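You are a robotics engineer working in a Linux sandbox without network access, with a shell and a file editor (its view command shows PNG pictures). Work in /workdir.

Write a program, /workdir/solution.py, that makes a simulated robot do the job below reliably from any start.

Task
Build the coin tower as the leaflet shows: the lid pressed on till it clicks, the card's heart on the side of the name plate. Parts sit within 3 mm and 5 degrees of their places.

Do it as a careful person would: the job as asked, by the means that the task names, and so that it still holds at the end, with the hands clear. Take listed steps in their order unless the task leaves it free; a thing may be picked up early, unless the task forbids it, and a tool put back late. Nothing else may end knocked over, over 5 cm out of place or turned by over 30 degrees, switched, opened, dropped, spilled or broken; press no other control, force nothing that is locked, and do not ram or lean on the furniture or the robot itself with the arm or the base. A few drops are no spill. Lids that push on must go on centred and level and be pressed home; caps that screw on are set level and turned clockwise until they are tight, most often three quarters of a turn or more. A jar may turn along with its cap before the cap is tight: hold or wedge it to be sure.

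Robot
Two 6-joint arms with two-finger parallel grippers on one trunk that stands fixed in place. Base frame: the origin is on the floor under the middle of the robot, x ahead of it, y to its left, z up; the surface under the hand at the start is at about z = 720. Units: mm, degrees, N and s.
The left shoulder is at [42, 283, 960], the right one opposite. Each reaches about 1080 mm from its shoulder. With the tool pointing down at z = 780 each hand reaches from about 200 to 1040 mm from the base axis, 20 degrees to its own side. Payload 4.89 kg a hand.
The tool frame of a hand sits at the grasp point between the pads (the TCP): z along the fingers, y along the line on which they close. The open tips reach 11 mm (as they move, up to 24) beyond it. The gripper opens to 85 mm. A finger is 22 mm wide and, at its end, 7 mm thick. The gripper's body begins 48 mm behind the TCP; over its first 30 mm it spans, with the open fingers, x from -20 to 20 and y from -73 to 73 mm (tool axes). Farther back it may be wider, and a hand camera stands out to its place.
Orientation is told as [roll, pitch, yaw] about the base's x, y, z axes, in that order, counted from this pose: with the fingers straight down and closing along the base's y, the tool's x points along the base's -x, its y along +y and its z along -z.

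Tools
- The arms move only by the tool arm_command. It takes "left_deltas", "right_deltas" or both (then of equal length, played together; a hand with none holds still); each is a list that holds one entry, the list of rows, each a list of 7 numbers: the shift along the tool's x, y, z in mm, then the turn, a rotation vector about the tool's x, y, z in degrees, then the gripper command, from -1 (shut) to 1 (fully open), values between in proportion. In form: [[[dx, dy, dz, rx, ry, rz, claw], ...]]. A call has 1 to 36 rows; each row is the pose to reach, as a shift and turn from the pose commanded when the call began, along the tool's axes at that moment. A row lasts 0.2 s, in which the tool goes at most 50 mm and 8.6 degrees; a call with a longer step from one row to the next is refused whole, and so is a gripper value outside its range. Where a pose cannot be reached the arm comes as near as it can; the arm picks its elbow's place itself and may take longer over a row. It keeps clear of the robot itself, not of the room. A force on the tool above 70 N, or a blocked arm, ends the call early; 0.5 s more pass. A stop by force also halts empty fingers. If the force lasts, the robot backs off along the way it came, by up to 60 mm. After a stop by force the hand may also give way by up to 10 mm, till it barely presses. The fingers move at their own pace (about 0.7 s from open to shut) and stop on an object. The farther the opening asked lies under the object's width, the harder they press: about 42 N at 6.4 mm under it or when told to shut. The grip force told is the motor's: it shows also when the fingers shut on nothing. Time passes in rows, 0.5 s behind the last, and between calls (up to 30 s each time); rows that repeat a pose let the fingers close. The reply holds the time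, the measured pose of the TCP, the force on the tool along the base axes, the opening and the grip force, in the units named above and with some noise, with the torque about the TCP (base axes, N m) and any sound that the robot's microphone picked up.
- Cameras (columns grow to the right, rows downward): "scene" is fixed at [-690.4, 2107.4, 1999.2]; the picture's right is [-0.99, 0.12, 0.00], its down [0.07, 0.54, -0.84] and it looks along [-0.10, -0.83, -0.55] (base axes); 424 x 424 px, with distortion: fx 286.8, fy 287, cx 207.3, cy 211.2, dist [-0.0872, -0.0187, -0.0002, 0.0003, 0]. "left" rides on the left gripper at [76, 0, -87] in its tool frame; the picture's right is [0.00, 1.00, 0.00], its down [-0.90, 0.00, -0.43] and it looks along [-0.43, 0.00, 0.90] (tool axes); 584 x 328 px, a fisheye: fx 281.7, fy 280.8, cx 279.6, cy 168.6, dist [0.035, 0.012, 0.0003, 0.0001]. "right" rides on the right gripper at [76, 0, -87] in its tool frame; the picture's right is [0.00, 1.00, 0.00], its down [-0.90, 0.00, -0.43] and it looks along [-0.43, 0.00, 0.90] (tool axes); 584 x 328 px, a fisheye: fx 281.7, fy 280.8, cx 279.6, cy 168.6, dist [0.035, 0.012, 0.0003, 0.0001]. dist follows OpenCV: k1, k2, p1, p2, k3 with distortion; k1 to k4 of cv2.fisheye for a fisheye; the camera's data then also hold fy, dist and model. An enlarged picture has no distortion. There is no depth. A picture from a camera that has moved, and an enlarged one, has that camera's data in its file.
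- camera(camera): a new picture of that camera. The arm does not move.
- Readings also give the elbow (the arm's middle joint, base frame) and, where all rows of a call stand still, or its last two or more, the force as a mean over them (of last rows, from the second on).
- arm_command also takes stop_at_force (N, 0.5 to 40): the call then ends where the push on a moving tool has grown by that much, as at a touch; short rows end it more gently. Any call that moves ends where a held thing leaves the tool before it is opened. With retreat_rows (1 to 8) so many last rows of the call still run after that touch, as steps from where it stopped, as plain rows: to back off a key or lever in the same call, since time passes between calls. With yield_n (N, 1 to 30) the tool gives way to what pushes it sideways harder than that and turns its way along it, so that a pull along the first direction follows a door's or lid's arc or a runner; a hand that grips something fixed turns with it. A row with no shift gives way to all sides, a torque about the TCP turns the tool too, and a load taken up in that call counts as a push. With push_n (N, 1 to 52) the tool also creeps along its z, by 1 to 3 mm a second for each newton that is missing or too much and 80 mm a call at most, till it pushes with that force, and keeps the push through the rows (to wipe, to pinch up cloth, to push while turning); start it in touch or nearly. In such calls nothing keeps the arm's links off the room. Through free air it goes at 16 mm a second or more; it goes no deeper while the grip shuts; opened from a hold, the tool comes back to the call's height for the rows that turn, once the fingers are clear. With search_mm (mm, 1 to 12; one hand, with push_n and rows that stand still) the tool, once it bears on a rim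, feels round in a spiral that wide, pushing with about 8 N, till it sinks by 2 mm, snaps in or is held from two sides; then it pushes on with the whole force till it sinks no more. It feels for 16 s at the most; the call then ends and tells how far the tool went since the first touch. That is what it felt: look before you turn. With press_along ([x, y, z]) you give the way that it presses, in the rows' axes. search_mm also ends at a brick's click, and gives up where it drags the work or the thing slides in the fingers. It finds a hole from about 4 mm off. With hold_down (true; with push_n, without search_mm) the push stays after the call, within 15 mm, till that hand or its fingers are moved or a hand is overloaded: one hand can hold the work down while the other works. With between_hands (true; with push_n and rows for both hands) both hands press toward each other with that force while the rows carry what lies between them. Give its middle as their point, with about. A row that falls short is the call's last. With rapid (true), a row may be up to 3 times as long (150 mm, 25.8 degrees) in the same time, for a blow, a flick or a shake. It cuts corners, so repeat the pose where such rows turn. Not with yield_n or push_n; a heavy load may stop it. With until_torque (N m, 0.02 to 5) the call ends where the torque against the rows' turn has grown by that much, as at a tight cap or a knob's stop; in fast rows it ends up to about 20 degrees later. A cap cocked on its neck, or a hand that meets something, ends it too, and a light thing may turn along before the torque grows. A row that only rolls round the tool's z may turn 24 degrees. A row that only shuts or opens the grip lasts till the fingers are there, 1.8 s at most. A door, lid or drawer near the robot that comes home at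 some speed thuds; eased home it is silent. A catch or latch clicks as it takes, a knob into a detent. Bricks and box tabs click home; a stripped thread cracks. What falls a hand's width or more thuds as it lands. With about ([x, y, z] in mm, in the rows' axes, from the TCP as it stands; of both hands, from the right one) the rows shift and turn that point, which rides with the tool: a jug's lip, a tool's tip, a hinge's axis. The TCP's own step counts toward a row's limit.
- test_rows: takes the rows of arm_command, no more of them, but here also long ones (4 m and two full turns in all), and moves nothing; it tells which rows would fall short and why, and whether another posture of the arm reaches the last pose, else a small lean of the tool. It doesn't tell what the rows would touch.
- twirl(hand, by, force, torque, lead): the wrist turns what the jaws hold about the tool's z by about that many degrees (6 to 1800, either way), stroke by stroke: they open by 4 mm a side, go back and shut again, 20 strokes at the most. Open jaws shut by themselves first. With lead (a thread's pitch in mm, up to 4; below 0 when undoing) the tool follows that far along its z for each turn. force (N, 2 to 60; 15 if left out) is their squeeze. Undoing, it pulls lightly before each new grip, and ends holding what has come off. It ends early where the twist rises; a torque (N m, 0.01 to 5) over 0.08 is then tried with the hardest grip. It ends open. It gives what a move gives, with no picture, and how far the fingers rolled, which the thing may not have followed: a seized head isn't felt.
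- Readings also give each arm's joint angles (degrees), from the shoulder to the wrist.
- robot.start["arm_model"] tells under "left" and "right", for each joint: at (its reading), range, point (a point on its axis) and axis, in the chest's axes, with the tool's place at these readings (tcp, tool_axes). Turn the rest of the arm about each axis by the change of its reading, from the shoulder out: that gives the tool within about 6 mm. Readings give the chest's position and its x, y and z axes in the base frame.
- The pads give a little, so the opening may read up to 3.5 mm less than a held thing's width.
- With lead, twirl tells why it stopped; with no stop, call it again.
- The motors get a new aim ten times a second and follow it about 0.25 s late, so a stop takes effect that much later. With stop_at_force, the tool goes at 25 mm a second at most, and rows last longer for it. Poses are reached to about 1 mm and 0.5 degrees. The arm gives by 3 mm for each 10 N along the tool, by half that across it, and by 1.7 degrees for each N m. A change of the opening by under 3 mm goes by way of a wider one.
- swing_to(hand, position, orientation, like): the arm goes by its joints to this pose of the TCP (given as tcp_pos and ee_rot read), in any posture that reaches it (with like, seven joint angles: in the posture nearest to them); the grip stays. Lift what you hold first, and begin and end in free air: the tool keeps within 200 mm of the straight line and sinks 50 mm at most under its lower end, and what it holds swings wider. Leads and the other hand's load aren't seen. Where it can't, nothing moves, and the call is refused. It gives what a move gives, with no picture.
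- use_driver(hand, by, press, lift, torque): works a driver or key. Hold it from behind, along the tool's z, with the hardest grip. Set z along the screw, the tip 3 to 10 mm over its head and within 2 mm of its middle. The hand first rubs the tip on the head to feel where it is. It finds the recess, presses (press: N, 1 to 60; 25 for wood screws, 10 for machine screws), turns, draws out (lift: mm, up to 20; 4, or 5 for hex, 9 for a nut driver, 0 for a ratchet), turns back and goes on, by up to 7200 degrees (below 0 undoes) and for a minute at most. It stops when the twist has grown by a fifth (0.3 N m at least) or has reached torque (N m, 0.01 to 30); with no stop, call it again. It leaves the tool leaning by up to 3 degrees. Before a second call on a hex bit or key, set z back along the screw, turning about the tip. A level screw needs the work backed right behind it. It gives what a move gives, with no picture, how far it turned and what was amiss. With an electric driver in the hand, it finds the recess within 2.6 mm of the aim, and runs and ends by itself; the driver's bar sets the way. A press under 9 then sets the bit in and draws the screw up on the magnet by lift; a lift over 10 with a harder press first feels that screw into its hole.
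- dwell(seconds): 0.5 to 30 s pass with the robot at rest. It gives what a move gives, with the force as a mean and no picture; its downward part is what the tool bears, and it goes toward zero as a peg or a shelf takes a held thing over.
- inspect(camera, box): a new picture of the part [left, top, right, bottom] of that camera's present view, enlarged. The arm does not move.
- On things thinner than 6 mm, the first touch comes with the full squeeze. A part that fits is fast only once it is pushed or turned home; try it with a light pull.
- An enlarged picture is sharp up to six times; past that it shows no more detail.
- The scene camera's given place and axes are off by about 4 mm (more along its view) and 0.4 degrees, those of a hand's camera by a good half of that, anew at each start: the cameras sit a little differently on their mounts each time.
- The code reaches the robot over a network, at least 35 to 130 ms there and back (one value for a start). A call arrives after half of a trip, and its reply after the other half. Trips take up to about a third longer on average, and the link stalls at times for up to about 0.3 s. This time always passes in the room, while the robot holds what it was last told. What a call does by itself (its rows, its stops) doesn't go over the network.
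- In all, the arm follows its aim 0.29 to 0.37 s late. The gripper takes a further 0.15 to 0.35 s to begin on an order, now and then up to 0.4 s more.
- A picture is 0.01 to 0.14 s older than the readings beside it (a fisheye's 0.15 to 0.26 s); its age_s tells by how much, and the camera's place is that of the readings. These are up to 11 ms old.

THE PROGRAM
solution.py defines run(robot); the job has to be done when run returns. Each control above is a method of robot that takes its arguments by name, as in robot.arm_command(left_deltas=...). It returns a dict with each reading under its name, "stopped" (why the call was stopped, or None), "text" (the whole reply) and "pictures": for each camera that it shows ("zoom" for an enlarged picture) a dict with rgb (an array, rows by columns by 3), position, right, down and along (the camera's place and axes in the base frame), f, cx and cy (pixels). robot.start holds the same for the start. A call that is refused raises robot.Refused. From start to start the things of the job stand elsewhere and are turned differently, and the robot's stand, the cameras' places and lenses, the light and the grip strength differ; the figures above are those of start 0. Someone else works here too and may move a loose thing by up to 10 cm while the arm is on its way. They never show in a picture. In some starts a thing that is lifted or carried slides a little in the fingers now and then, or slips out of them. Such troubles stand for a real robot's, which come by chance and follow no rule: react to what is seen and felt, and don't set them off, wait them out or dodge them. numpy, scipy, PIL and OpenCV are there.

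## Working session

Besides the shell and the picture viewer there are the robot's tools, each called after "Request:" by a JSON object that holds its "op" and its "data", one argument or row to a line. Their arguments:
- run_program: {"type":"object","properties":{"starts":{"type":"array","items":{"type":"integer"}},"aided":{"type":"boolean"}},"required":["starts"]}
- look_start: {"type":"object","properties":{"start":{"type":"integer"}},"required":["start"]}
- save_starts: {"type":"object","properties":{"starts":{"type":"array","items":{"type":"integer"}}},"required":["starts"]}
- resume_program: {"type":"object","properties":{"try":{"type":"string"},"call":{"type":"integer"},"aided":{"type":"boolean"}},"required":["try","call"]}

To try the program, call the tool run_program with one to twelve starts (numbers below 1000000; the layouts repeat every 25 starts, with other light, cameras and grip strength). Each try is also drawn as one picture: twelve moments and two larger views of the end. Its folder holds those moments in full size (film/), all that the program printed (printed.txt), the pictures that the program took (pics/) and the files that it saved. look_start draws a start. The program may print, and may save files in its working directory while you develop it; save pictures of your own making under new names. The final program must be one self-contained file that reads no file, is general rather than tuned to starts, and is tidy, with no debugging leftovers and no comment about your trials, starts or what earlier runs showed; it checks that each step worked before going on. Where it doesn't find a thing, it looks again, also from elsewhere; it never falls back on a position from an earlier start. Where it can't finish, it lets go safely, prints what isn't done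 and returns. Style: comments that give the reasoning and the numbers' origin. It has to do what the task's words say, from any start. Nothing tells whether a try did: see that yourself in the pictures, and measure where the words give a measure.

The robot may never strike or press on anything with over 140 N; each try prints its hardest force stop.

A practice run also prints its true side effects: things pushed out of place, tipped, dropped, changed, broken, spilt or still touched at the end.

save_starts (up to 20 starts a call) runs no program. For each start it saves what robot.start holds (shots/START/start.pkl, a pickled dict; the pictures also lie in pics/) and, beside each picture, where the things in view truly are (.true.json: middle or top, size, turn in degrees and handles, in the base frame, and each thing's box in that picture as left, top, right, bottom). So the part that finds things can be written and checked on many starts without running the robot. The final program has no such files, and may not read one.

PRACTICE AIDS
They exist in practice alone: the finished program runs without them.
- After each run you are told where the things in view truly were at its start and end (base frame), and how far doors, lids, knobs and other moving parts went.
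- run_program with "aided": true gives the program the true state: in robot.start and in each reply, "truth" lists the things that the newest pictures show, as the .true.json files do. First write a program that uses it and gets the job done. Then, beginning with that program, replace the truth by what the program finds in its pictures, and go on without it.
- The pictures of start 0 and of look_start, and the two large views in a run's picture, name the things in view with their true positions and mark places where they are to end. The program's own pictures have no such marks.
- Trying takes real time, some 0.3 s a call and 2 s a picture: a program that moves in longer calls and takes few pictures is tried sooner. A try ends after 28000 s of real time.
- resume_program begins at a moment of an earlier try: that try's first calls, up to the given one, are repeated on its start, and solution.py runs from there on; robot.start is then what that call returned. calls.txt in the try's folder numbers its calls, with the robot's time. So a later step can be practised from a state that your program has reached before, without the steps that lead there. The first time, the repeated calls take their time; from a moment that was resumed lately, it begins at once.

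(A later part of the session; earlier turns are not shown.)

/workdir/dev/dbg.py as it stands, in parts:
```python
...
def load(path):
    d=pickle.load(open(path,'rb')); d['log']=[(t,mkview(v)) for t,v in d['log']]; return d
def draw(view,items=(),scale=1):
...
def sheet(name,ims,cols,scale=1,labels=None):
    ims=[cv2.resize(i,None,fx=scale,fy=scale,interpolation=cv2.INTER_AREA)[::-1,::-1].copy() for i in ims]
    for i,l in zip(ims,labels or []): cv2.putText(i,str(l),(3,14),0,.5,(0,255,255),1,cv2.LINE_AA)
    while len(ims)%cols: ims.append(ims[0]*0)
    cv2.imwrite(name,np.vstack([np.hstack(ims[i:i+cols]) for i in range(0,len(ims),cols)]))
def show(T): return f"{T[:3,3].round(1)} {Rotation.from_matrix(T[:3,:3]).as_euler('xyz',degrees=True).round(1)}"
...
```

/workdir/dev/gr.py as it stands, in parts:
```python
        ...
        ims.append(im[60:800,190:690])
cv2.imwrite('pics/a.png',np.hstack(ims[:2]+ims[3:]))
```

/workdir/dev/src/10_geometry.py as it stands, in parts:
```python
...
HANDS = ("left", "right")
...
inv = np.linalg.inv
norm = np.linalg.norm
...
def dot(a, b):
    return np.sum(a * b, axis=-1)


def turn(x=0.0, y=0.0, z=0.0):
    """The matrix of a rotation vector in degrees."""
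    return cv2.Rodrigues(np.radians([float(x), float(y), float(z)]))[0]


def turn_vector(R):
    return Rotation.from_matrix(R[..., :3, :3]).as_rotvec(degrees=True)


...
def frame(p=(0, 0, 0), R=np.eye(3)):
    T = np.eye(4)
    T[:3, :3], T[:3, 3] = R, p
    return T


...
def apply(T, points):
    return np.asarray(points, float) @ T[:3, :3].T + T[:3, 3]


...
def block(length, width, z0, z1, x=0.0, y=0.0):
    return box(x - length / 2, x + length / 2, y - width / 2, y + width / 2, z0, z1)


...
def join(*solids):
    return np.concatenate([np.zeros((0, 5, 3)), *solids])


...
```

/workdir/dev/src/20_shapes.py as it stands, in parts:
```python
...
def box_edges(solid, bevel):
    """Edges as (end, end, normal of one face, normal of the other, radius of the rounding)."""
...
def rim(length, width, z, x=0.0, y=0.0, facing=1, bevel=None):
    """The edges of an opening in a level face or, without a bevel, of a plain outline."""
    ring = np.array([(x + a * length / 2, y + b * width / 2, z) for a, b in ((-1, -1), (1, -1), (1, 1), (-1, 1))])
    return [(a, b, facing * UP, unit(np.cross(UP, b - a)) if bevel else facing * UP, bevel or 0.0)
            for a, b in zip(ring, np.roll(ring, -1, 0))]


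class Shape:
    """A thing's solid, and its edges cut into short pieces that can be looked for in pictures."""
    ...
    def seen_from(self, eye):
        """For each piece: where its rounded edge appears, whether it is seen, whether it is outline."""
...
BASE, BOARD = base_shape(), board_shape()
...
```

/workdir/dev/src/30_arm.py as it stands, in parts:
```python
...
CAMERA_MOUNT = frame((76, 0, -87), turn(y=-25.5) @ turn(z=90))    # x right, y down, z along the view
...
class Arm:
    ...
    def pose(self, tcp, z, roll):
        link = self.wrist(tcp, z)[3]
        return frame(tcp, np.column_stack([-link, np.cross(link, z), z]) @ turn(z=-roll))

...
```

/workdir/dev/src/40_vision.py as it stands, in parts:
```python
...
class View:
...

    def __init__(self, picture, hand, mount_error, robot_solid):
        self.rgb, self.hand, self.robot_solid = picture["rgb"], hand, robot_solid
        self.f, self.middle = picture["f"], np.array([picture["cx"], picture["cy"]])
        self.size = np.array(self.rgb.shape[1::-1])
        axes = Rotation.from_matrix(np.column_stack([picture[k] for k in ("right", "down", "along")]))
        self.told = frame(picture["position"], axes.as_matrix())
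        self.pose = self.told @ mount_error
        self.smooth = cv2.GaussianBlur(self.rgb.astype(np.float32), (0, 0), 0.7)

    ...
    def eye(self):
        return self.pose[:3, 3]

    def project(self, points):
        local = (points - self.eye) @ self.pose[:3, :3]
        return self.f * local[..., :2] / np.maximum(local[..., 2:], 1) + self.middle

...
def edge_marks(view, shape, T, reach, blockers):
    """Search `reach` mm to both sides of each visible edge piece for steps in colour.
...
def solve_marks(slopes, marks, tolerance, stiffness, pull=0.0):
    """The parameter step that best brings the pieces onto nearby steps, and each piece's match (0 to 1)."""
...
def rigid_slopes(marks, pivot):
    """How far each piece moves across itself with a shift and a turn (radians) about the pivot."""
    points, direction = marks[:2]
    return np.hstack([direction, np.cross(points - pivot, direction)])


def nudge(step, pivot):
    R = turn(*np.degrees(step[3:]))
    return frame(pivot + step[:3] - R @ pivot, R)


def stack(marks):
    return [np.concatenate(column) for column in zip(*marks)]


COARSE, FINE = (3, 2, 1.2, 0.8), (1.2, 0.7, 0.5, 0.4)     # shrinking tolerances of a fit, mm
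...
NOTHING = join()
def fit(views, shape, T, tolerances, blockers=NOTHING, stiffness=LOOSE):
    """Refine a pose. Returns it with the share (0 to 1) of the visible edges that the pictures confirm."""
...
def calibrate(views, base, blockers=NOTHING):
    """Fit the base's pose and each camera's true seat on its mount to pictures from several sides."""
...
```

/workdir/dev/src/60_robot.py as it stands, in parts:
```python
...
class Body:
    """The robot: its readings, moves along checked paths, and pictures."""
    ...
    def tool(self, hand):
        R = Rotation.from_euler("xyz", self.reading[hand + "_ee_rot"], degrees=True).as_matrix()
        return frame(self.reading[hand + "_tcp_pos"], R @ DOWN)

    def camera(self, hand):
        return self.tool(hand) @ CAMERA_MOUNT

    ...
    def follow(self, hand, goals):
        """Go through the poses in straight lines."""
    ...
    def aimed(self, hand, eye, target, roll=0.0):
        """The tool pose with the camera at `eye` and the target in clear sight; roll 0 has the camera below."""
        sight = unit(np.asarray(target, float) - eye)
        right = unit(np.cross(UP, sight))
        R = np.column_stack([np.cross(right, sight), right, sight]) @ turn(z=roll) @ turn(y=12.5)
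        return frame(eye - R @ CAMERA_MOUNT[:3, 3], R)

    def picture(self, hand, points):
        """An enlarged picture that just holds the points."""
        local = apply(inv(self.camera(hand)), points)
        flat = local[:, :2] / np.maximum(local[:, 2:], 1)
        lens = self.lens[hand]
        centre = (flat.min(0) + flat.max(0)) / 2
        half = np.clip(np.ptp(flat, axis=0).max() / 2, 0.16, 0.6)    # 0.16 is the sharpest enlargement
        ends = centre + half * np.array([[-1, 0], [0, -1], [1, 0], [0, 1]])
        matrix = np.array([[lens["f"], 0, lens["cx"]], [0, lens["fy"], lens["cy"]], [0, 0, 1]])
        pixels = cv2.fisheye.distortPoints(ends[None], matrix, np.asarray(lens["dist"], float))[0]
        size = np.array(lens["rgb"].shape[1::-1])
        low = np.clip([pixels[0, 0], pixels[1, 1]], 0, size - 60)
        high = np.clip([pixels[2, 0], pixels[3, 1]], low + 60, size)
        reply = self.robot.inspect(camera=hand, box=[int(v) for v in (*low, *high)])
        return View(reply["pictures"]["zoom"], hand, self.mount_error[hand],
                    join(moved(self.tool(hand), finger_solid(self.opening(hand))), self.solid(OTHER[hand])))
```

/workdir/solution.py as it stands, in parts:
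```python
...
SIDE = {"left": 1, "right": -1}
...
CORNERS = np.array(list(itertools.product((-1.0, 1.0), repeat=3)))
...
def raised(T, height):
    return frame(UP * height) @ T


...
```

```bash
cd /workdir; cat > dev/t.py <<'E'
from dbg import *
for f in sorted(glob.glob('runs/010_*/data.pkl')):
    d=load(f)
    base=frame(np.array(d['truth']['coin tower base']['centre'])-[0,0,66],turn(z=-90))
    print(f,show(base))
    for h in HANDS:
        V=[v for t,v in d['log'] if v.hand==h]
        # camera place = tcp + R m + bias
        A=np.vstack([np.c_[v.tool[:3,:3],np.eye(3)] for v in V]); y=np.concatenate([v.told[:3,3]-v.tool[:3,3] for v in V])
        x=np.linalg.lstsq(A,y,rcond=None)[0]; print(h,'mount,bias',x,np.std(A@x-y).round(2), 'rot',np.mean([turn_vector(inv(v.tool@CAMERA_MOUNT)@v.told) for v in V],0),np.std([turn_vector(inv(v.tool@CAMERA_MOUNT)@v.told) for v in V],0))
        f0=[v.f for v in V]
        for k in (.994,.997,1,1.003,1.006):
            for v,ff in zip(V,f0): v.f=ff*k
            B,M,s=calibrate(V,base); print('  ',k,show(B),show(M[h]),round(s,3))
        for v,ff in zip(V,f0): v.f=ff
        B,M,s=calibrate(V,base)
        for v in V:
            T,sc=fit([v],BASE,B,FINE,stiffness=np.array([.02]*3+[1e9]*3)); print('      ',(T[:3,3]-B[:3,3])@v.pose[:3,:3],round(sc,2),end='')
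        print()
E
python3 dev/t.py
```

```text
runs/010_start30/data.pkl [705.  40. 732.] [  0.   0. -90.]
left mount,bias [ 75.75   0.06 -86.96  -0.39  -0.83   0.39] 0.13 rot [ 0.01 -0.05  0.01] [0.07 0.06 0.03]
   0.994 [704.5  38.4 732.1] [ -0.    0.  -90.2] [-0.8 -1.3  3.2] [-0.  -0.2 -0.1] 0.707
   0.997 [704.5  38.4 732. ] [ -0.    0.  -90.1] [-0.9 -1.   2.3] [ 0.  -0.2 -0.1] 0.708
   1 [704.5  38.5 732. ] [ -0.    0.  -90.1] [-1.  -0.8  1.4] [ 0.1 -0.2 -0.1] 0.706
   1.003 [704.5  38.5 732. ] [  0.    0.  -90.2] [-1.  -0.6  0.5] [ 0.1 -0.2 -0.1] 0.701
   1.006 [704.5  38.5 731.9] [  0.    0.  -90.2] [-1.1 -0.4 -0.4] [ 0.1 -0.1 -0. ] 0.695
       [ 0.13 -0.64  2.7 ] 0.71       [-0.09  0.05 -0.48] 0.72       [ 0.12 -0.1  -0.03] 0.66       [-0.05 -0.01  0.13] 0.76       [ 0.15 -0.18 -0.47] 0.81       [ 0.41  0.17 -0.49] 0.68       [-0.02 -1.01  1.68] 0.72       [-0.33 -0.81  1.62] 0.71       [-0.16  0.15 -0.  ] 0.75       [0.05 0.06 0.17] 0.74
right mount,bias [ 75.7   -0.06 -87.05  -1.     0.23  -0.18] 0.17 rot [ 0.03 -0.04  0.03] [0.05 0.03 0.02]
   0.994 [704.1  39.6 730.9] [ -0.  -0. -90.] [-1.9  0.8 -3.7] [ 0.2  0.3 -0.2] 0.717
   0.997 [704.1  39.6 730.9] [ -0.  -0. -90.] [-1.9  1.1 -4.7] [ 0.2  0.3 -0.1] 0.717
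   1 [704.1  39.6 730.9] [ -0.  -0. -90.] [-1.9  1.3 -5.7] [ 0.3  0.3 -0.1] 0.716
   1.003 [704.1  39.6 730.8] [ -0.  -0. -90.] [-2.   1.6 -6.7] [ 0.3  0.3 -0.1] 0.711
   1.006 [704.1  39.6 730.8] [ -0.  -0. -90.] [-2.   1.8 -7.7] [ 0.3  0.3 -0.1] 0.704
       [-0.06 -1.35  2.51] 0.75       [-0.06 -0.3   1.15] 0.68       [ 0.1  -0.03 -0.05] 0.72       [-0.02  0.15 -0.14] 0.77       [-0.11 -0.16 -0.35] 0.77       [-0.    0.39 -1.44] 0.76       [ 0.02 -0.12 -0.33] 0.77       [ 0.35  0.08 -0.59] 0.78       [ 0.1  -0.16  0.31] 0.74       [-0.03 -0.1   0.49] 0.75
runs/010_start36/data.pkl [555. -10. 732.] [  0.   0. -90.]
left mount,bias [ 75.74   0.1  -86.95   0.61   0.39   0.34] 0.13 rot [ 0.04 -0.03  0.03] [0.04 0.06 0.03]
   0.994 [555.3  -9.8 732. ] [ -0.    0.  -90.1] [-2.1  0.3  0.7] [-0.2  0.1 -0. ] 0.718
   0.997 [555.3  -9.8 732. ] [ -0.    0.  -90.1] [-2.1  0.4 -0.2] [-0.2  0.1 -0. ] 0.72
   1 [555.3  -9.8 731.9] [ -0.    0.  -90.1] [-2.1  0.6 -1.1] [-0.1  0.1 -0. ] 0.718
   1.003 [555.3  -9.8 731.9] [ -0.    0.  -90.1] [-2.1  0.8 -2. ] [-0.1  0.1 -0. ] 0.712
   1.006 [555.3  -9.8 731.8] [ -0.    0.  -90.1] [-2.1  1.  -2.8] [-0.1  0.1  0. ] 0.707
       [-0.08 -0.71  2.57] 0.74       [-0.02 -0.43  0.74] 0.78       [-0.02  0.11  0.12] 0.63       [0.25 0.08 0.53] 0.76       [ 0.11 -0.04 -0.22] 0.78       [ 0.08  0.09 -0.3 ] 0.77       [ 0.29  0.12 -0.03] 0.73       [ 0.15 -1.2   1.83] 0.72       [-0.45 -1.02  1.94] 0.73       [-0.22  0.03 -0.11] 0.72       [-0.02 -0.08 -0.21] 0.71
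right mount,bias [ 75.64  -0.03 -86.88   0.49  -0.6   -0.03] 0.14 rot [ 0.03 -0.    0.05] [0.07 0.05 0.03]
   0.994 [555.4 -10.3 731. ] [ -0.    0.  -89.9] [ 0.2 -1.1 -0.3] [-0.   0.1 -0. ] 0.684
   0.997 [555.4 -10.3 731. ] [ -0.   0. -90.] [ 0.2 -0.9 -1.3] [ 0.   0.1 -0. ] 0.691
   1 [555.4 -10.2 730.9] [ -0.   0. -90.] [ 0.2 -0.7 -2.2] [ 0.1  0.1 -0. ] 0.691
   1.003 [555.4 -10.2 730.9] [ -0.   0. -90.] [ 0.2 -0.5 -3.1] [0.1 0.1 0. ] 0.692
   1.006 [555.4 -10.3 730.8] [ -0.  -0. -90.] [ 0.2 -0.3 -4. ] [0.1 0.1 0. ] 0.689
       [-0.11 -0.    2.05] 0.72       [-0.1   0.22 -0.08] 0.69       [-0.06 -0.07 -0.38] 0.69       [ 0.03 -0.01 -0.25] 0.77       [ 0.26 -0.84  0.87] 0.7       [-0.09 -0.01 -0.53] 0.72       [ 0.13 -0.58 -1.45] 0.78       [ 0.94  0.19 -1.32] 0.8       [0.02 0.06 0.32] 0.73       [ 0.02 -0.02  0.38] 0.73
```

```bash
cd /workdir; cat > dev/t.py <<'E'
from dbg import *
def mk(d):
    slab = block(d['L'], d['W'], 2.5, d['h'])
    pl=block(d['pl'], d['pw'], d['h'], d['ph'], x=d['px']); po=join(block(d['s'], d['s'], d['ph'], d['h1'], x=d['t1']), block(d['s'],d['s'], d['ph'], d['h2'], x=d['t2'])); sl=block(d['cl'], d['cw'], d['h'], d['ch'], x=d['cx'])
    edges = [e for e in box_edges(slab, d['b0']) if e[0][2] + e[1][2] > 10]
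    return Shape(join(slab, pl,po,sl), edges + box_edges(pl, d['b1'])+box_edges(po, d['b2'])+box_edges(sl, d['b3']) + rim(d['sl'], d['sw'], d['ch'], x=d['cx'], bevel=d['b3']), 6.03)
D=dict(L=240,W=90,h=22,pl=107,pw=36.6,ph=30,px=-50,s=8,h1=132,h2=102,t1=-94,t2=-6,cl=92,cw=18,ch=35.8,cx=66,sl=81,sw=4.7,b0=2,b1=.9,b2=.9,b3=1)
G=[]
for f in sorted(glob.glob('runs/010_*/data.pkl')):
    d=load(f)
    base=frame(np.array(d['truth']['coin tower base']['centre'])-[0,0,66],turn(z=-90))
    for h in HANDS:
        V=[v for t,v in d['log'] if v.hand==h]
        for v in V: v.told[:3,3]=(v.tool@CAMERA_MOUNT)[:3,3]
        B,M,s=calibrate(V,base); print(show(B),show(M[h]),round(s,3)); G.append([V,base,M[h]])
keys=list(D)
for sg in (1,1,.7,.7,.5,.5,.4,.4,.4):
    S=mk(D); Sd=[mk({**D,k:D[k]+1e-4}) for k in keys]; Js=[];ms=[];ids=[]
    for gi,(V,B,M) in enumerate(G):
        for v in V:
            v.pose=v.told@M; m=edge_marks(v,S,B,2.5*sg,NOTHING); eye=apply(inv(B),v.eye); P=S.seen_from(eye)[0]
            i=np.argmin(norm(apply(B,P)[None]-m[0][:,None],axis=2),1)
            J=np.zeros((len(i),24+len(keys))); J[:,6*gi:6*gi+6]=-(rigid_slopes(m, v.eye).reshape(-1, 3) @ v.pose[:3, :3]).reshape(-1, 6)
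            for j,s2 in enumerate(Sd): J[:,24+j]=dot((s2.seen_from(eye)[0]-P)[i]@B[:3,:3].T,m[1])/1e-4
            Js.append(J); ms.append(m); ids.append(i)
    m=stack(ms); J=np.concatenate(Js); ids=np.concatenate(ids)
    o=m[4]
    st,match=solve_marks(J[o],[x[o] for x in m],sg,np.r_[([.05]*3+[3e3]*3)*4,[3]*len(keys)])
    for gi,g in enumerate(G): g[2]=g[2]@nudge(st[6*gi:6*gi+6],np.zeros(3))
    for j,k in enumerate(keys): D[k]+=st[24+j]
    print(sg,match.mean())
print({k:round(float(v),2) for k,v in D.items()}); print([show(g[2]) for g in G])
V,B,M=G[2]
ims=[]
for v,p in ((V[1],[-120,-45,15]),(V[2],[25,0,30]),(V[7],[-94,0,125])):
    q=(v.project(apply(B,p))*4).astype(int).clip(260,584*4-260)
    ims.append(draw(v,[(S,B)],4)[q[1]-250:q[1]+250,q[0]-250:q[0]+250])
sheet('pics/a.png',ims,3)
E
python3 dev/t.py
```

```text
[704.9  39.3 731.6] [  0.   -0.  -90.1] [-1.  -0.8  1.5] [ 0.  -0.1 -0.1] 0.716
[705.1  39.4 731.3] [ -0.  -0. -90.] [-2.5  1.5 -6. ] [ 0.2  0.4 -0.1] 0.704
[554.7 -10.2 731.6] [ -0.   -0.  -90.1] [-1.8  0.8 -1.1] [-0.1  0.1 -0. ] 0.707
[554.9  -9.9 731.2] [ -0.   0. -90.] [ 0.  -0.2 -1.6] [0.1 0.1 0. ] 0.706
1 0.8759136008511463
1 0.8754473824070289
0.7 0.8384403144794147
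0.7 0.8388201427032188
0.5 0.7995937487695733
0.5 0.8035694161961769
0.4 0.7637813565499516
0.4 0.7654949373957475
0.4 0.7658566697645839
{'L': 240.03, 'W': 89.83, 'h': 21.9, 'pl': 107.26, 'pw': 36.73, 'ph': 28.89, 'px': -49.49, 's': 7.86, 'h1': 131.92, 'h2': 101.83, 't1': -94.15, 't2': -5.58, 'cl': 92.97, 'cw': 17.73, 'ch': 34.99, 'cx': 67.23, 'sl': 82.08, 'sw': 5.16, 'b0': 2.38, 'b1': 1.45, 'b2': 0.91, 'b3': 0.43}
['[-1.2 -0.3 -0.3] [ 0.  -0.1 -0.2]', '[-2.4  1.8 -7.8] [ 0.2  0.4 -0.1]', '[-2.3  0.7 -1.6] [-0.2  0.2 -0.1]', '[-0.  -0.1 -1.9] [0.1 0.1 0. ]']
```

View /workdir/pics/a.png

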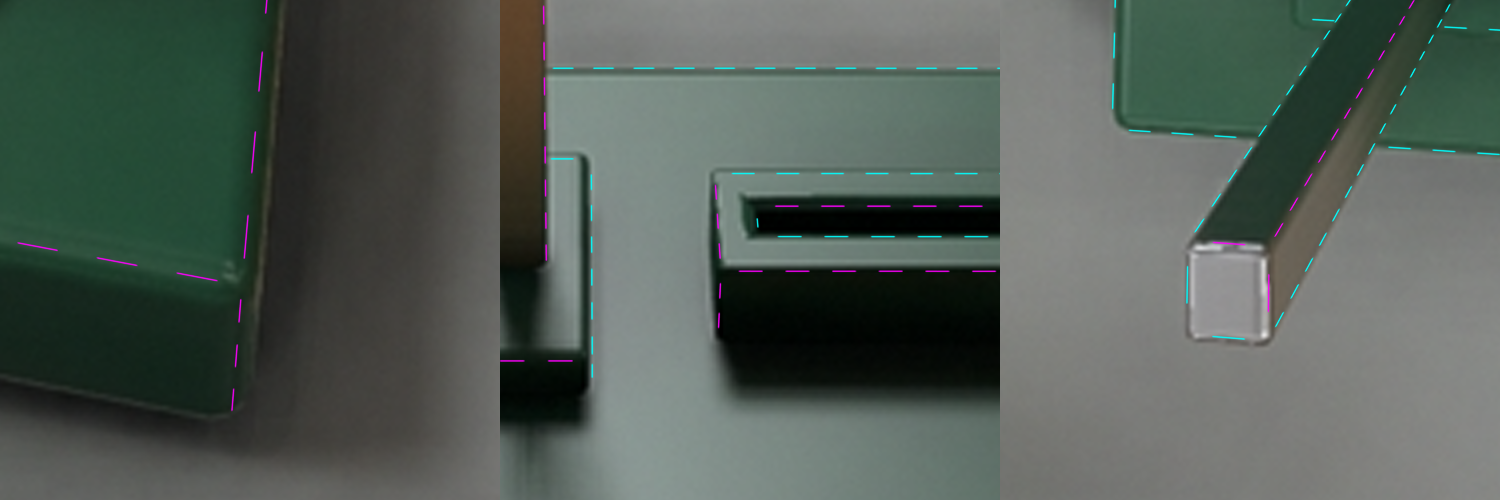

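```bash
cd /workdir; python3 - <<'E'
s=open('dev/src/40_vision.py').read()
s=s.replace("def __init__(self, picture, hand, mount_error, robot_solid):","def __init__(self, picture, hand, eye, mount_error, robot_solid):")
s=s.replace('''        self.told = frame(picture["position"], axes.as_matrix())''','''        # The eye is taken from the tool's reading, so that what is seen is in the frame the hand moves in.
        self.told = frame(eye, axes.as_matrix())''')
open('dev/src/40_vision.py','w').write(s)
s=open('dev/src/60_robot.py').read()
s=s.replace('hand, self.mount_error[hand],\n','hand, self.camera(hand)[:3, 3], self.mount_error[hand],\n')
open('dev/src/60_robot.py','w').write(s)
E
cat > dev/collect.py <<'E'
import pickle
def run(robot):
    b=Body(robot); log=[]
    truth={t['name']:t for t in robot.start['truth']}
    def snap(h,pts,tag):
        v=b.picture(h,np.array(pts,float)); d=dict(v.__dict__); del d['smooth']; log.append((tag,d))
    def around(n):
        t=truth[n]; return np.array(t['centre'])+CORNERS*(norm(t['size'])/2*.62+8)
    def window(h,x,y,half,tag):
        snap(h,apply(b.camera(h),[[(x-half)*500,(y-half)*500,500],[(x+half)*500,(y+half)*500,500]]),tag)
    base=frame(np.array(truth['coin tower base']['centre'])-[0,0,66],turn(z=-90))
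    names=['red coin ramp','yellow coin ramp','blue coin ramp','clear case','slotted lid','heart card']
    park={h:b.aimed(h,np.array([600,SIDE[h]*540,1220.]),[640,SIDE[h]*160,720]) for h in HANDS}
    for h in HANDS:
        s=SIDE[h]
        b.follow(h,[raised(b.tool(h),60),b.aimed(h,np.array([380,s*190,1330.]),[670,s*190,720])]); window(h,0,-.24,.55,'survey')
        b.follow(h,[park[h]]); window(h,0,-.24,.58,'survey')
    for t in b.reading['truth']: truth[t['name']]=t
    c=base[:3,3]+[0,0,45]
    for h in HANDS:
        s=SIDE[h]
        snap(h,apply(base,BASE.corners*1.1),'base')
        for az,el,roll in [(0,75,-100),(0,50,0),(0,75,100)]:
            eye=c+340*np.array([-np.cos(np.radians(el))*np.cos(np.radians(az)),s*np.cos(np.radians(el))*np.sin(np.radians(az)),np.sin(np.radians(el))])
            b.follow(h,[b.aimed(h,eye,c,roll*s)]); snap(h,apply(base,BASE.corners*1.1),'base')
        b.follow(h,[raised(b.tool(h),60),park[h]])
    for n in names:
        for h in HANDS: snap(h,around(n),n)
    pickle.dump(dict(log=log,truth0=robot.start['truth'],truth=truth,end=b.reading['truth'],start={k:v for k,v in robot.start.items()}),open('data.pkl','wb'))
E
cat dev/src/{10,20,30,40,60}*.py dev/collect.py > solution.py
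```

```text
(no output)
```

Request:
{"op": "run_program", "data": {
  "starts": [0,1,2,3,4,7,8,9,14,15,17,18],
  "aided": true
}}

```text
start 0: the program ran to its end; ended at 70 s after 38 calls; force stops 0; side effects: none; picture: runs/011_start0/film.png
truly, at the start (base frame, mm): red coin ramp middle [427.0, 30.0, 732.0], turned -168.0 degrees; yellow coin ramp middle [567.0, -296.0, 769.0], turned -13.0 degrees; blue coin ramp middle [669.0, 261.0, 732.0], turned 90.0 degrees; clear case middle [503.0, 166.0, 799.0], turned 88.0 degrees; heart card middle [650.0, -345.0, 782.0], turned -84.0 degrees; slotted lid middle [617.0, -438.0, 735.0], turned 178.0 degrees; coin tower base middle [555.0, -110.0, 798.0], turned -90.0 degrees; grey job board middle [620.0, -110.0, 736.0], turned -90.0 degrees; coin tower leaflet middle [896.0, -178.0, 853.0], turned -94.0 degrees
truly, at the end (base frame, mm): red coin ramp middle [427.0, 30.0, 732.0], turned -168.0 degrees; yellow coin ramp middle [567.0, -296.0, 769.0], turned -13.0 degrees; blue coin ramp middle [669.0, 261.0, 732.0], turned 90.0 degrees; clear case middle [503.0, 166.0, 799.0], turned 88.0 degrees; heart card middle [650.0, -345.0, 782.0], turned -84.0 degrees; slotted lid middle [617.0, -438.0, 735.0], turned 178.0 degrees

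start 1: the program ran to its end; ended at 72 s after 38 calls; force stops 0; side effects: none; picture: runs/011_start1/film.png
truly, at the start (base frame, mm): red coin ramp middle [483.0, -15.0, 732.0], turned -156.0 degrees; yellow coin ramp middle [641.0, -277.0, 769.0], turned -50.0 degrees; blue coin ramp middle [590.0, 159.0, 762.0], turned -144.0 degrees; clear case middle [597.0, 396.0, 742.0], turned -170.0 degrees; heart card middle [700.0, -245.0, 782.0], turned -84.0 degrees; slotted lid middle [740.0, -90.0, 741.0], turned -97.0 degrees; coin tower base middle [605.0, -10.0, 798.0], turned -90.0 degrees; grey job board middle [670.0, -10.0, 736.0], turned -90.0 degrees; coin tower leaflet middle [915.0, -6.0, 853.0], turned -90.0 degrees
truly, at the end (base frame, mm): red coin ramp middle [483.0, -15.0, 732.0], turned -156.0 degrees; yellow coin ramp middle [641.0, -277.0, 769.0], turned -50.0 degrees; blue coin ramp middle [590.0, 159.0, 762.0], turned -144.0 degrees; clear case middle [597.0, 396.0, 742.0], turned -170.0 degrees; heart card middle [700.0, -245.0, 782.0], turned -84.0 degrees; slotted lid middle [740.0, -90.0, 741.0], turned -97.0 degrees

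start 2: the program ran to its end; ended at 69 s after 38 calls; force stops 0; side effects: none; picture: runs/011_start2/film.png
truly, at the start (base frame, mm): red coin ramp middle [626.0, 164.0, 754.0], turned 173.0 degrees; yellow coin ramp middle [811.0, -224.0, 769.0], turned -17.0 degrees; blue coin ramp middle [868.0, 246.0, 762.0], turned -17.0 degrees; clear case middle [790.0, -104.0, 799.0], turned 72.0 degrees; heart card middle [750.0, -245.0, 782.0], turned -84.0 degrees; slotted lid middle [526.0, -148.0, 729.0], turned 105.0 degrees; coin tower base middle [655.0, -10.0, 798.0], turned -90.0 degrees; grey job board middle [720.0, -10.0, 736.0], turned -90.0 degrees
truly, at the end (base frame, mm): red coin ramp middle [626.0, 164.0, 754.0], turned 173.0 degrees; yellow coin ramp middle [811.0, -224.0, 769.0], turned -17.0 degrees; blue coin ramp middle [868.0, 246.0, 762.0], turned -17.0 degrees; clear case middle [790.0, -104.0, 799.0], turned 72.0 degrees; heart card middle [750.0, -245.0, 782.0], turned -84.0 degrees; slotted lid middle [526.0, -148.0, 729.0], turned 105.0 degrees

start 3: the program ran to its end; ended at 71 s after 38 calls; force stops 0; side effects: none; picture: runs/011_start3/film.png
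truly, at the start (base frame, mm): red coin ramp middle [679.0, 254.0, 754.0], turned 81.0 degrees; yellow coin ramp middle [597.0, -197.0, 769.0], turned 94.0 degrees; blue coin ramp middle [721.0, -110.0, 762.0], turned 39.0 degrees; clear case middle [728.0, 382.0, 799.0], turned -53.0 degrees; heart card middle [650.0, -145.0, 782.0], turned -84.0 degrees; slotted lid middle [433.0, -140.0, 736.0], turned -26.0 degrees; coin tower base middle [555.0, 90.0, 798.0], turned -90.0 degrees; grey job board middle [620.0, 90.0, 736.0], turned -90.0 degrees; coin tower leaflet middle [879.0, 79.0, 853.0], turned -94.0 degrees
truly, at the end (base frame, mm): red coin ramp middle [679.0, 254.0, 754.0], turned 81.0 degrees; yellow coin ramp middle [597.0, -197.0, 769.0], turned 94.0 degrees; blue coin ramp middle [721.0, -110.0, 762.0], turned 39.0 degrees; clear case middle [728.0, 382.0, 799.0], turned -53.0 degrees; heart card middle [650.0, -145.0, 782.0], turned -84.0 degrees; slotted lid middle [433.0, -140.0, 736.0], turned -26.0 degrees

start 4: the program ran to its end; ended at 70 s after 38 calls; force stops 0; side effects: none; picture: runs/011_start4/film.png
truly, at the start (base frame, mm): red coin ramp middle [808.0, 98.0, 754.0], turned -27.0 degrees; yellow coin ramp middle [684.0, -260.0, 769.0], turned 124.0 degrees; blue coin ramp middle [532.0, 200.0, 735.0], turned 87.0 degrees; clear case middle [635.0, 380.0, 742.0], turned -179.0 degrees; heart card middle [750.0, -245.0, 782.0], turned -84.0 degrees; slotted lid middle [761.0, -85.0, 741.0], turned -114.0 degrees; coin tower base middle [655.0, -10.0, 798.0], turned -90.0 degrees; grey job board middle [720.0, -10.0, 736.0], turned -90.0 degrees
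truly, at the end (base frame, mm): red coin ramp middle [808.0, 98.0, 754.0], turned -27.0 degrees; yellow coin ramp middle [684.0, -260.0, 769.0], turned 124.0 degrees; blue coin ramp middle [532.0, 200.0, 735.0], turned 87.0 degrees; clear case middle [635.0, 380.0, 742.0], turned -179.0 degrees; heart card middle [750.0, -245.0, 782.0], turned -84.0 degrees; slotted lid middle [761.0, -85.0, 741.0], turned -114.0 degrees

start 7: the program ran to its end; ended at 69 s after 38 calls; force stops 0; side effects: none; picture: runs/011_start7/film.png
truly, at the start (base frame, mm): red coin ramp middle [630.0, 352.0, 732.0], turned 99.0 degrees; yellow coin ramp middle [644.0, -295.0, 769.0], turned -58.0 degrees; blue coin ramp middle [696.0, 356.0, 732.0], turned 118.0 degrees; clear case middle [783.0, 77.0, 799.0], turned -37.0 degrees; heart card middle [750.0, -245.0, 782.0], turned -84.0 degrees; slotted lid middle [776.0, -17.0, 741.0], turned -5.0 degrees; coin tower base middle [655.0, -10.0, 798.0], turned -90.0 degrees; grey job board middle [720.0, -10.0, 736.0], turned -90.0 degrees
truly, at the end (base frame, mm): red coin ramp middle [630.0, 352.0, 732.0], turned 99.0 degrees; yellow coin ramp middle [644.0, -295.0, 769.0], turned -58.0 degrees; blue coin ramp middle [696.0, 356.0, 732.0], turned 118.0 degrees; clear case middle [783.0, 77.0, 799.0], turned -37.0 degrees; heart card middle [750.0, -245.0, 782.0], turned -84.0 degrees; slotted lid middle [776.0, -17.0, 741.0], turned -5.0 degrees

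start 8: the program ran to its end; ended at 70 s after 38 calls; force stops 0; side effects: none; picture: runs/011_start8/film.png
truly, at the start (base frame, mm): red coin ramp middle [586.0, 235.0, 737.0], turned -95.0 degrees; yellow coin ramp middle [657.0, -422.0, 735.0], turned -3.0 degrees; blue coin ramp middle [458.0, 43.0, 750.0], turned 9.0 degrees; clear case middle [715.0, 133.0, 799.0], turned -112.0 degrees; heart card middle [650.0, -295.0, 782.0], turned -84.0 degrees; slotted lid middle [676.0, -113.0, 741.0], turned -52.0 degrees; coin tower base middle [555.0, -60.0, 798.0], turned -90.0 degrees; grey job board middle [620.0, -60.0, 736.0], turned -90.0 degrees; coin tower leaflet middle [893.0, -63.0, 853.0], turned -97.0 degrees
truly, at the end (base frame, mm): red coin ramp middle [586.0, 235.0, 737.0], turned -95.0 degrees; yellow coin ramp middle [657.0, -422.0, 735.0], turned -3.0 degrees; blue coin ramp middle [458.0, 43.0, 750.0], turned 9.0 degrees; clear case middle [715.0, 133.0, 799.0], turned -112.0 degrees; heart card middle [650.0, -295.0, 782.0], turned -84.0 degrees; slotted lid middle [676.0, -113.0, 741.0], turned -52.0 degrees

start 9: the program ran to its end; ended at 72 s after 38 calls; force stops 0; side effects: none; picture: runs/011_start9/film.png
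truly, at the start (base frame, mm): red coin ramp middle [501.0, 17.0, 742.0], turned -65.0 degrees; yellow coin ramp middle [497.0, -329.0, 735.0], turned -62.0 degrees; blue coin ramp middle [722.0, 130.0, 762.0], turned -55.0 degrees; clear case middle [535.0, 337.0, 742.0], turned -169.0 degrees; heart card middle [700.0, -295.0, 782.0], turned -84.0 degrees; slotted lid middle [732.0, -54.0, 741.0], turned 143.0 degrees; coin tower base middle [605.0, -60.0, 798.0], turned -90.0 degrees; grey job board middle [670.0, -60.0, 736.0], turned -90.0 degrees
truly, at the end (base frame, mm): red coin ramp middle [501.0, 17.0, 742.0], turned -65.0 degrees; yellow coin ramp middle [497.0, -329.0, 735.0], turned -62.0 degrees; blue coin ramp middle [722.0, 130.0, 762.0], turned -55.0 degrees; clear case middle [535.0, 337.0, 742.0], turned -169.0 degrees; heart card middle [700.0, -295.0, 782.0], turned -84.0 degrees; slotted lid middle [732.0, -54.0, 741.0], turned 143.0 degrees

start 14: the program ran to its end; ended at 70 s after 38 calls; force stops 0; side effects: none; picture: runs/011_start14/film.png
truly, at the start (base frame, mm): red coin ramp middle [659.0, 152.0, 754.0], turned -146.0 degrees; yellow coin ramp middle [836.0, -334.0, 769.0], turned -88.0 degrees; blue coin ramp middle [812.0, -2.0, 762.0], turned 10.0 degrees; clear case middle [469.0, 14.0, 742.0], turned -121.0 degrees; heart card middle [750.0, -295.0, 782.0], turned -84.0 degrees; slotted lid middle [774.0, -173.0, 741.0], turned -124.0 degrees; coin tower base middle [655.0, -60.0, 798.0], turned -90.0 degrees; grey job board middle [720.0, -60.0, 736.0], turned -90.0 degrees
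truly, at the end (base frame, mm): red coin ramp middle [659.0, 152.0, 754.0], turned -146.0 degrees; yellow coin ramp middle [836.0, -334.0, 769.0], turned -88.0 degrees; blue coin ramp middle [812.0, -2.0, 762.0], turned 10.0 degrees; clear case middle [469.0, 14.0, 742.0], turned -121.0 degrees; heart card middle [750.0, -295.0, 782.0], turned -84.0 degrees; slotted lid middle [774.0, -173.0, 741.0], turned -124.0 degrees

start 15: the program ran to its end; ended at 71 s after 38 calls; force stops 0; side effects: none; picture: runs/011_start15/film.png
truly, at the start (base frame, mm): red coin ramp middle [527.0, 117.0, 754.0], turned -162.0 degrees; yellow coin ramp middle [427.0, -243.0, 750.0], turned 115.0 degrees; blue coin ramp middle [687.0, 100.0, 762.0], turned -19.0 degrees; clear case middle [399.0, 213.0, 742.0], turned -89.0 degrees; heart card middle [650.0, -295.0, 782.0], turned -84.0 degrees; slotted lid middle [672.0, -169.0, 741.0], turned 96.0 degrees; coin tower base middle [555.0, -60.0, 798.0], turned -90.0 degrees; grey job board middle [620.0, -60.0, 736.0], turned -90.0 degrees; coin tower leaflet middle [888.0, 44.0, 853.0], turned -92.0 degrees
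truly, at the end (base frame, mm): red coin ramp middle [527.0, 117.0, 754.0], turned -162.0 degrees; yellow coin ramp middle [427.0, -243.0, 750.0], turned 115.0 degrees; blue coin ramp middle [687.0, 100.0, 762.0], turned -19.0 degrees; clear case middle [399.0, 213.0, 742.0], turned -89.0 degrees; heart card middle [650.0, -295.0, 782.0], turned -84.0 degrees; slotted lid middle [672.0, -169.0, 741.0], turned 96.0 degrees

start 17: the program ran to its end; ended at 70 s after 38 calls; force stops 0; side effects: none; picture: runs/011_start17/film.png
truly, at the start (base frame, mm): red coin ramp middle [801.0, 257.0, 754.0], turned 58.0 degrees; yellow coin ramp middle [701.0, -254.0, 769.0], turned 26.0 degrees; blue coin ramp middle [790.0, 106.0, 762.0], turned -86.0 degrees; clear case middle [527.0, 260.0, 742.0], turned -78.0 degrees; heart card middle [800.0, -195.0, 782.0], turned -84.0 degrees; slotted lid middle [822.0, -58.0, 741.0], turned -138.0 degrees; coin tower base middle [705.0, 40.0, 798.0], turned -90.0 degrees
truly, at the end (base frame, mm): red coin ramp middle [801.0, 257.0, 754.0], turned 58.0 degrees; yellow coin ramp middle [701.0, -254.0, 769.0], turned 26.0 degrees; blue coin ramp middle [790.0, 106.0, 762.0], turned -86.0 degrees; clear case middle [527.0, 260.0, 742.0], turned -78.0 degrees; heart card middle [800.0, -195.0, 782.0], turned -84.0 degrees; slotted lid middle [822.0, -58.0, 741.0], turned -138.0 degrees

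start 18: the program ran to its end; ended at 71 s after 38 calls; force stops 0; side effects: none; picture: runs/011_start18/film.png
truly, at the start (base frame, mm): red coin ramp middle [486.0, 364.0, 735.0], turned 93.0 degrees; yellow coin ramp middle [600.0, -114.0, 769.0], turned -68.0 degrees; blue coin ramp middle [716.0, 289.0, 762.0], turned 122.0 degrees; clear case middle [414.0, 125.0, 742.0], turned -113.0 degrees; heart card middle [700.0, -145.0, 782.0], turned -84.0 degrees; slotted lid middle [738.0, 99.0, 741.0], turned 103.0 degrees; coin tower base middle [605.0, 90.0, 798.0], turned -90.0 degrees; grey job board middle [670.0, 90.0, 736.0], turned -90.0 degrees
truly, at the end (base frame, mm): red coin ramp middle [486.0, 364.0, 735.0], turned 93.0 degrees; yellow coin ramp middle [600.0, -114.0, 769.0], turned -68.0 degrees; blue coin ramp middle [716.0, 289.0, 762.0], turned 122.0 degrees; clear case middle [414.0, 125.0, 742.0], turned -113.0 degrees; heart card middle [700.0, -145.0, 782.0], turned -84.0 degrees; slotted lid middle [738.0, 99.0, 741.0], turned 103.0 degrees
```

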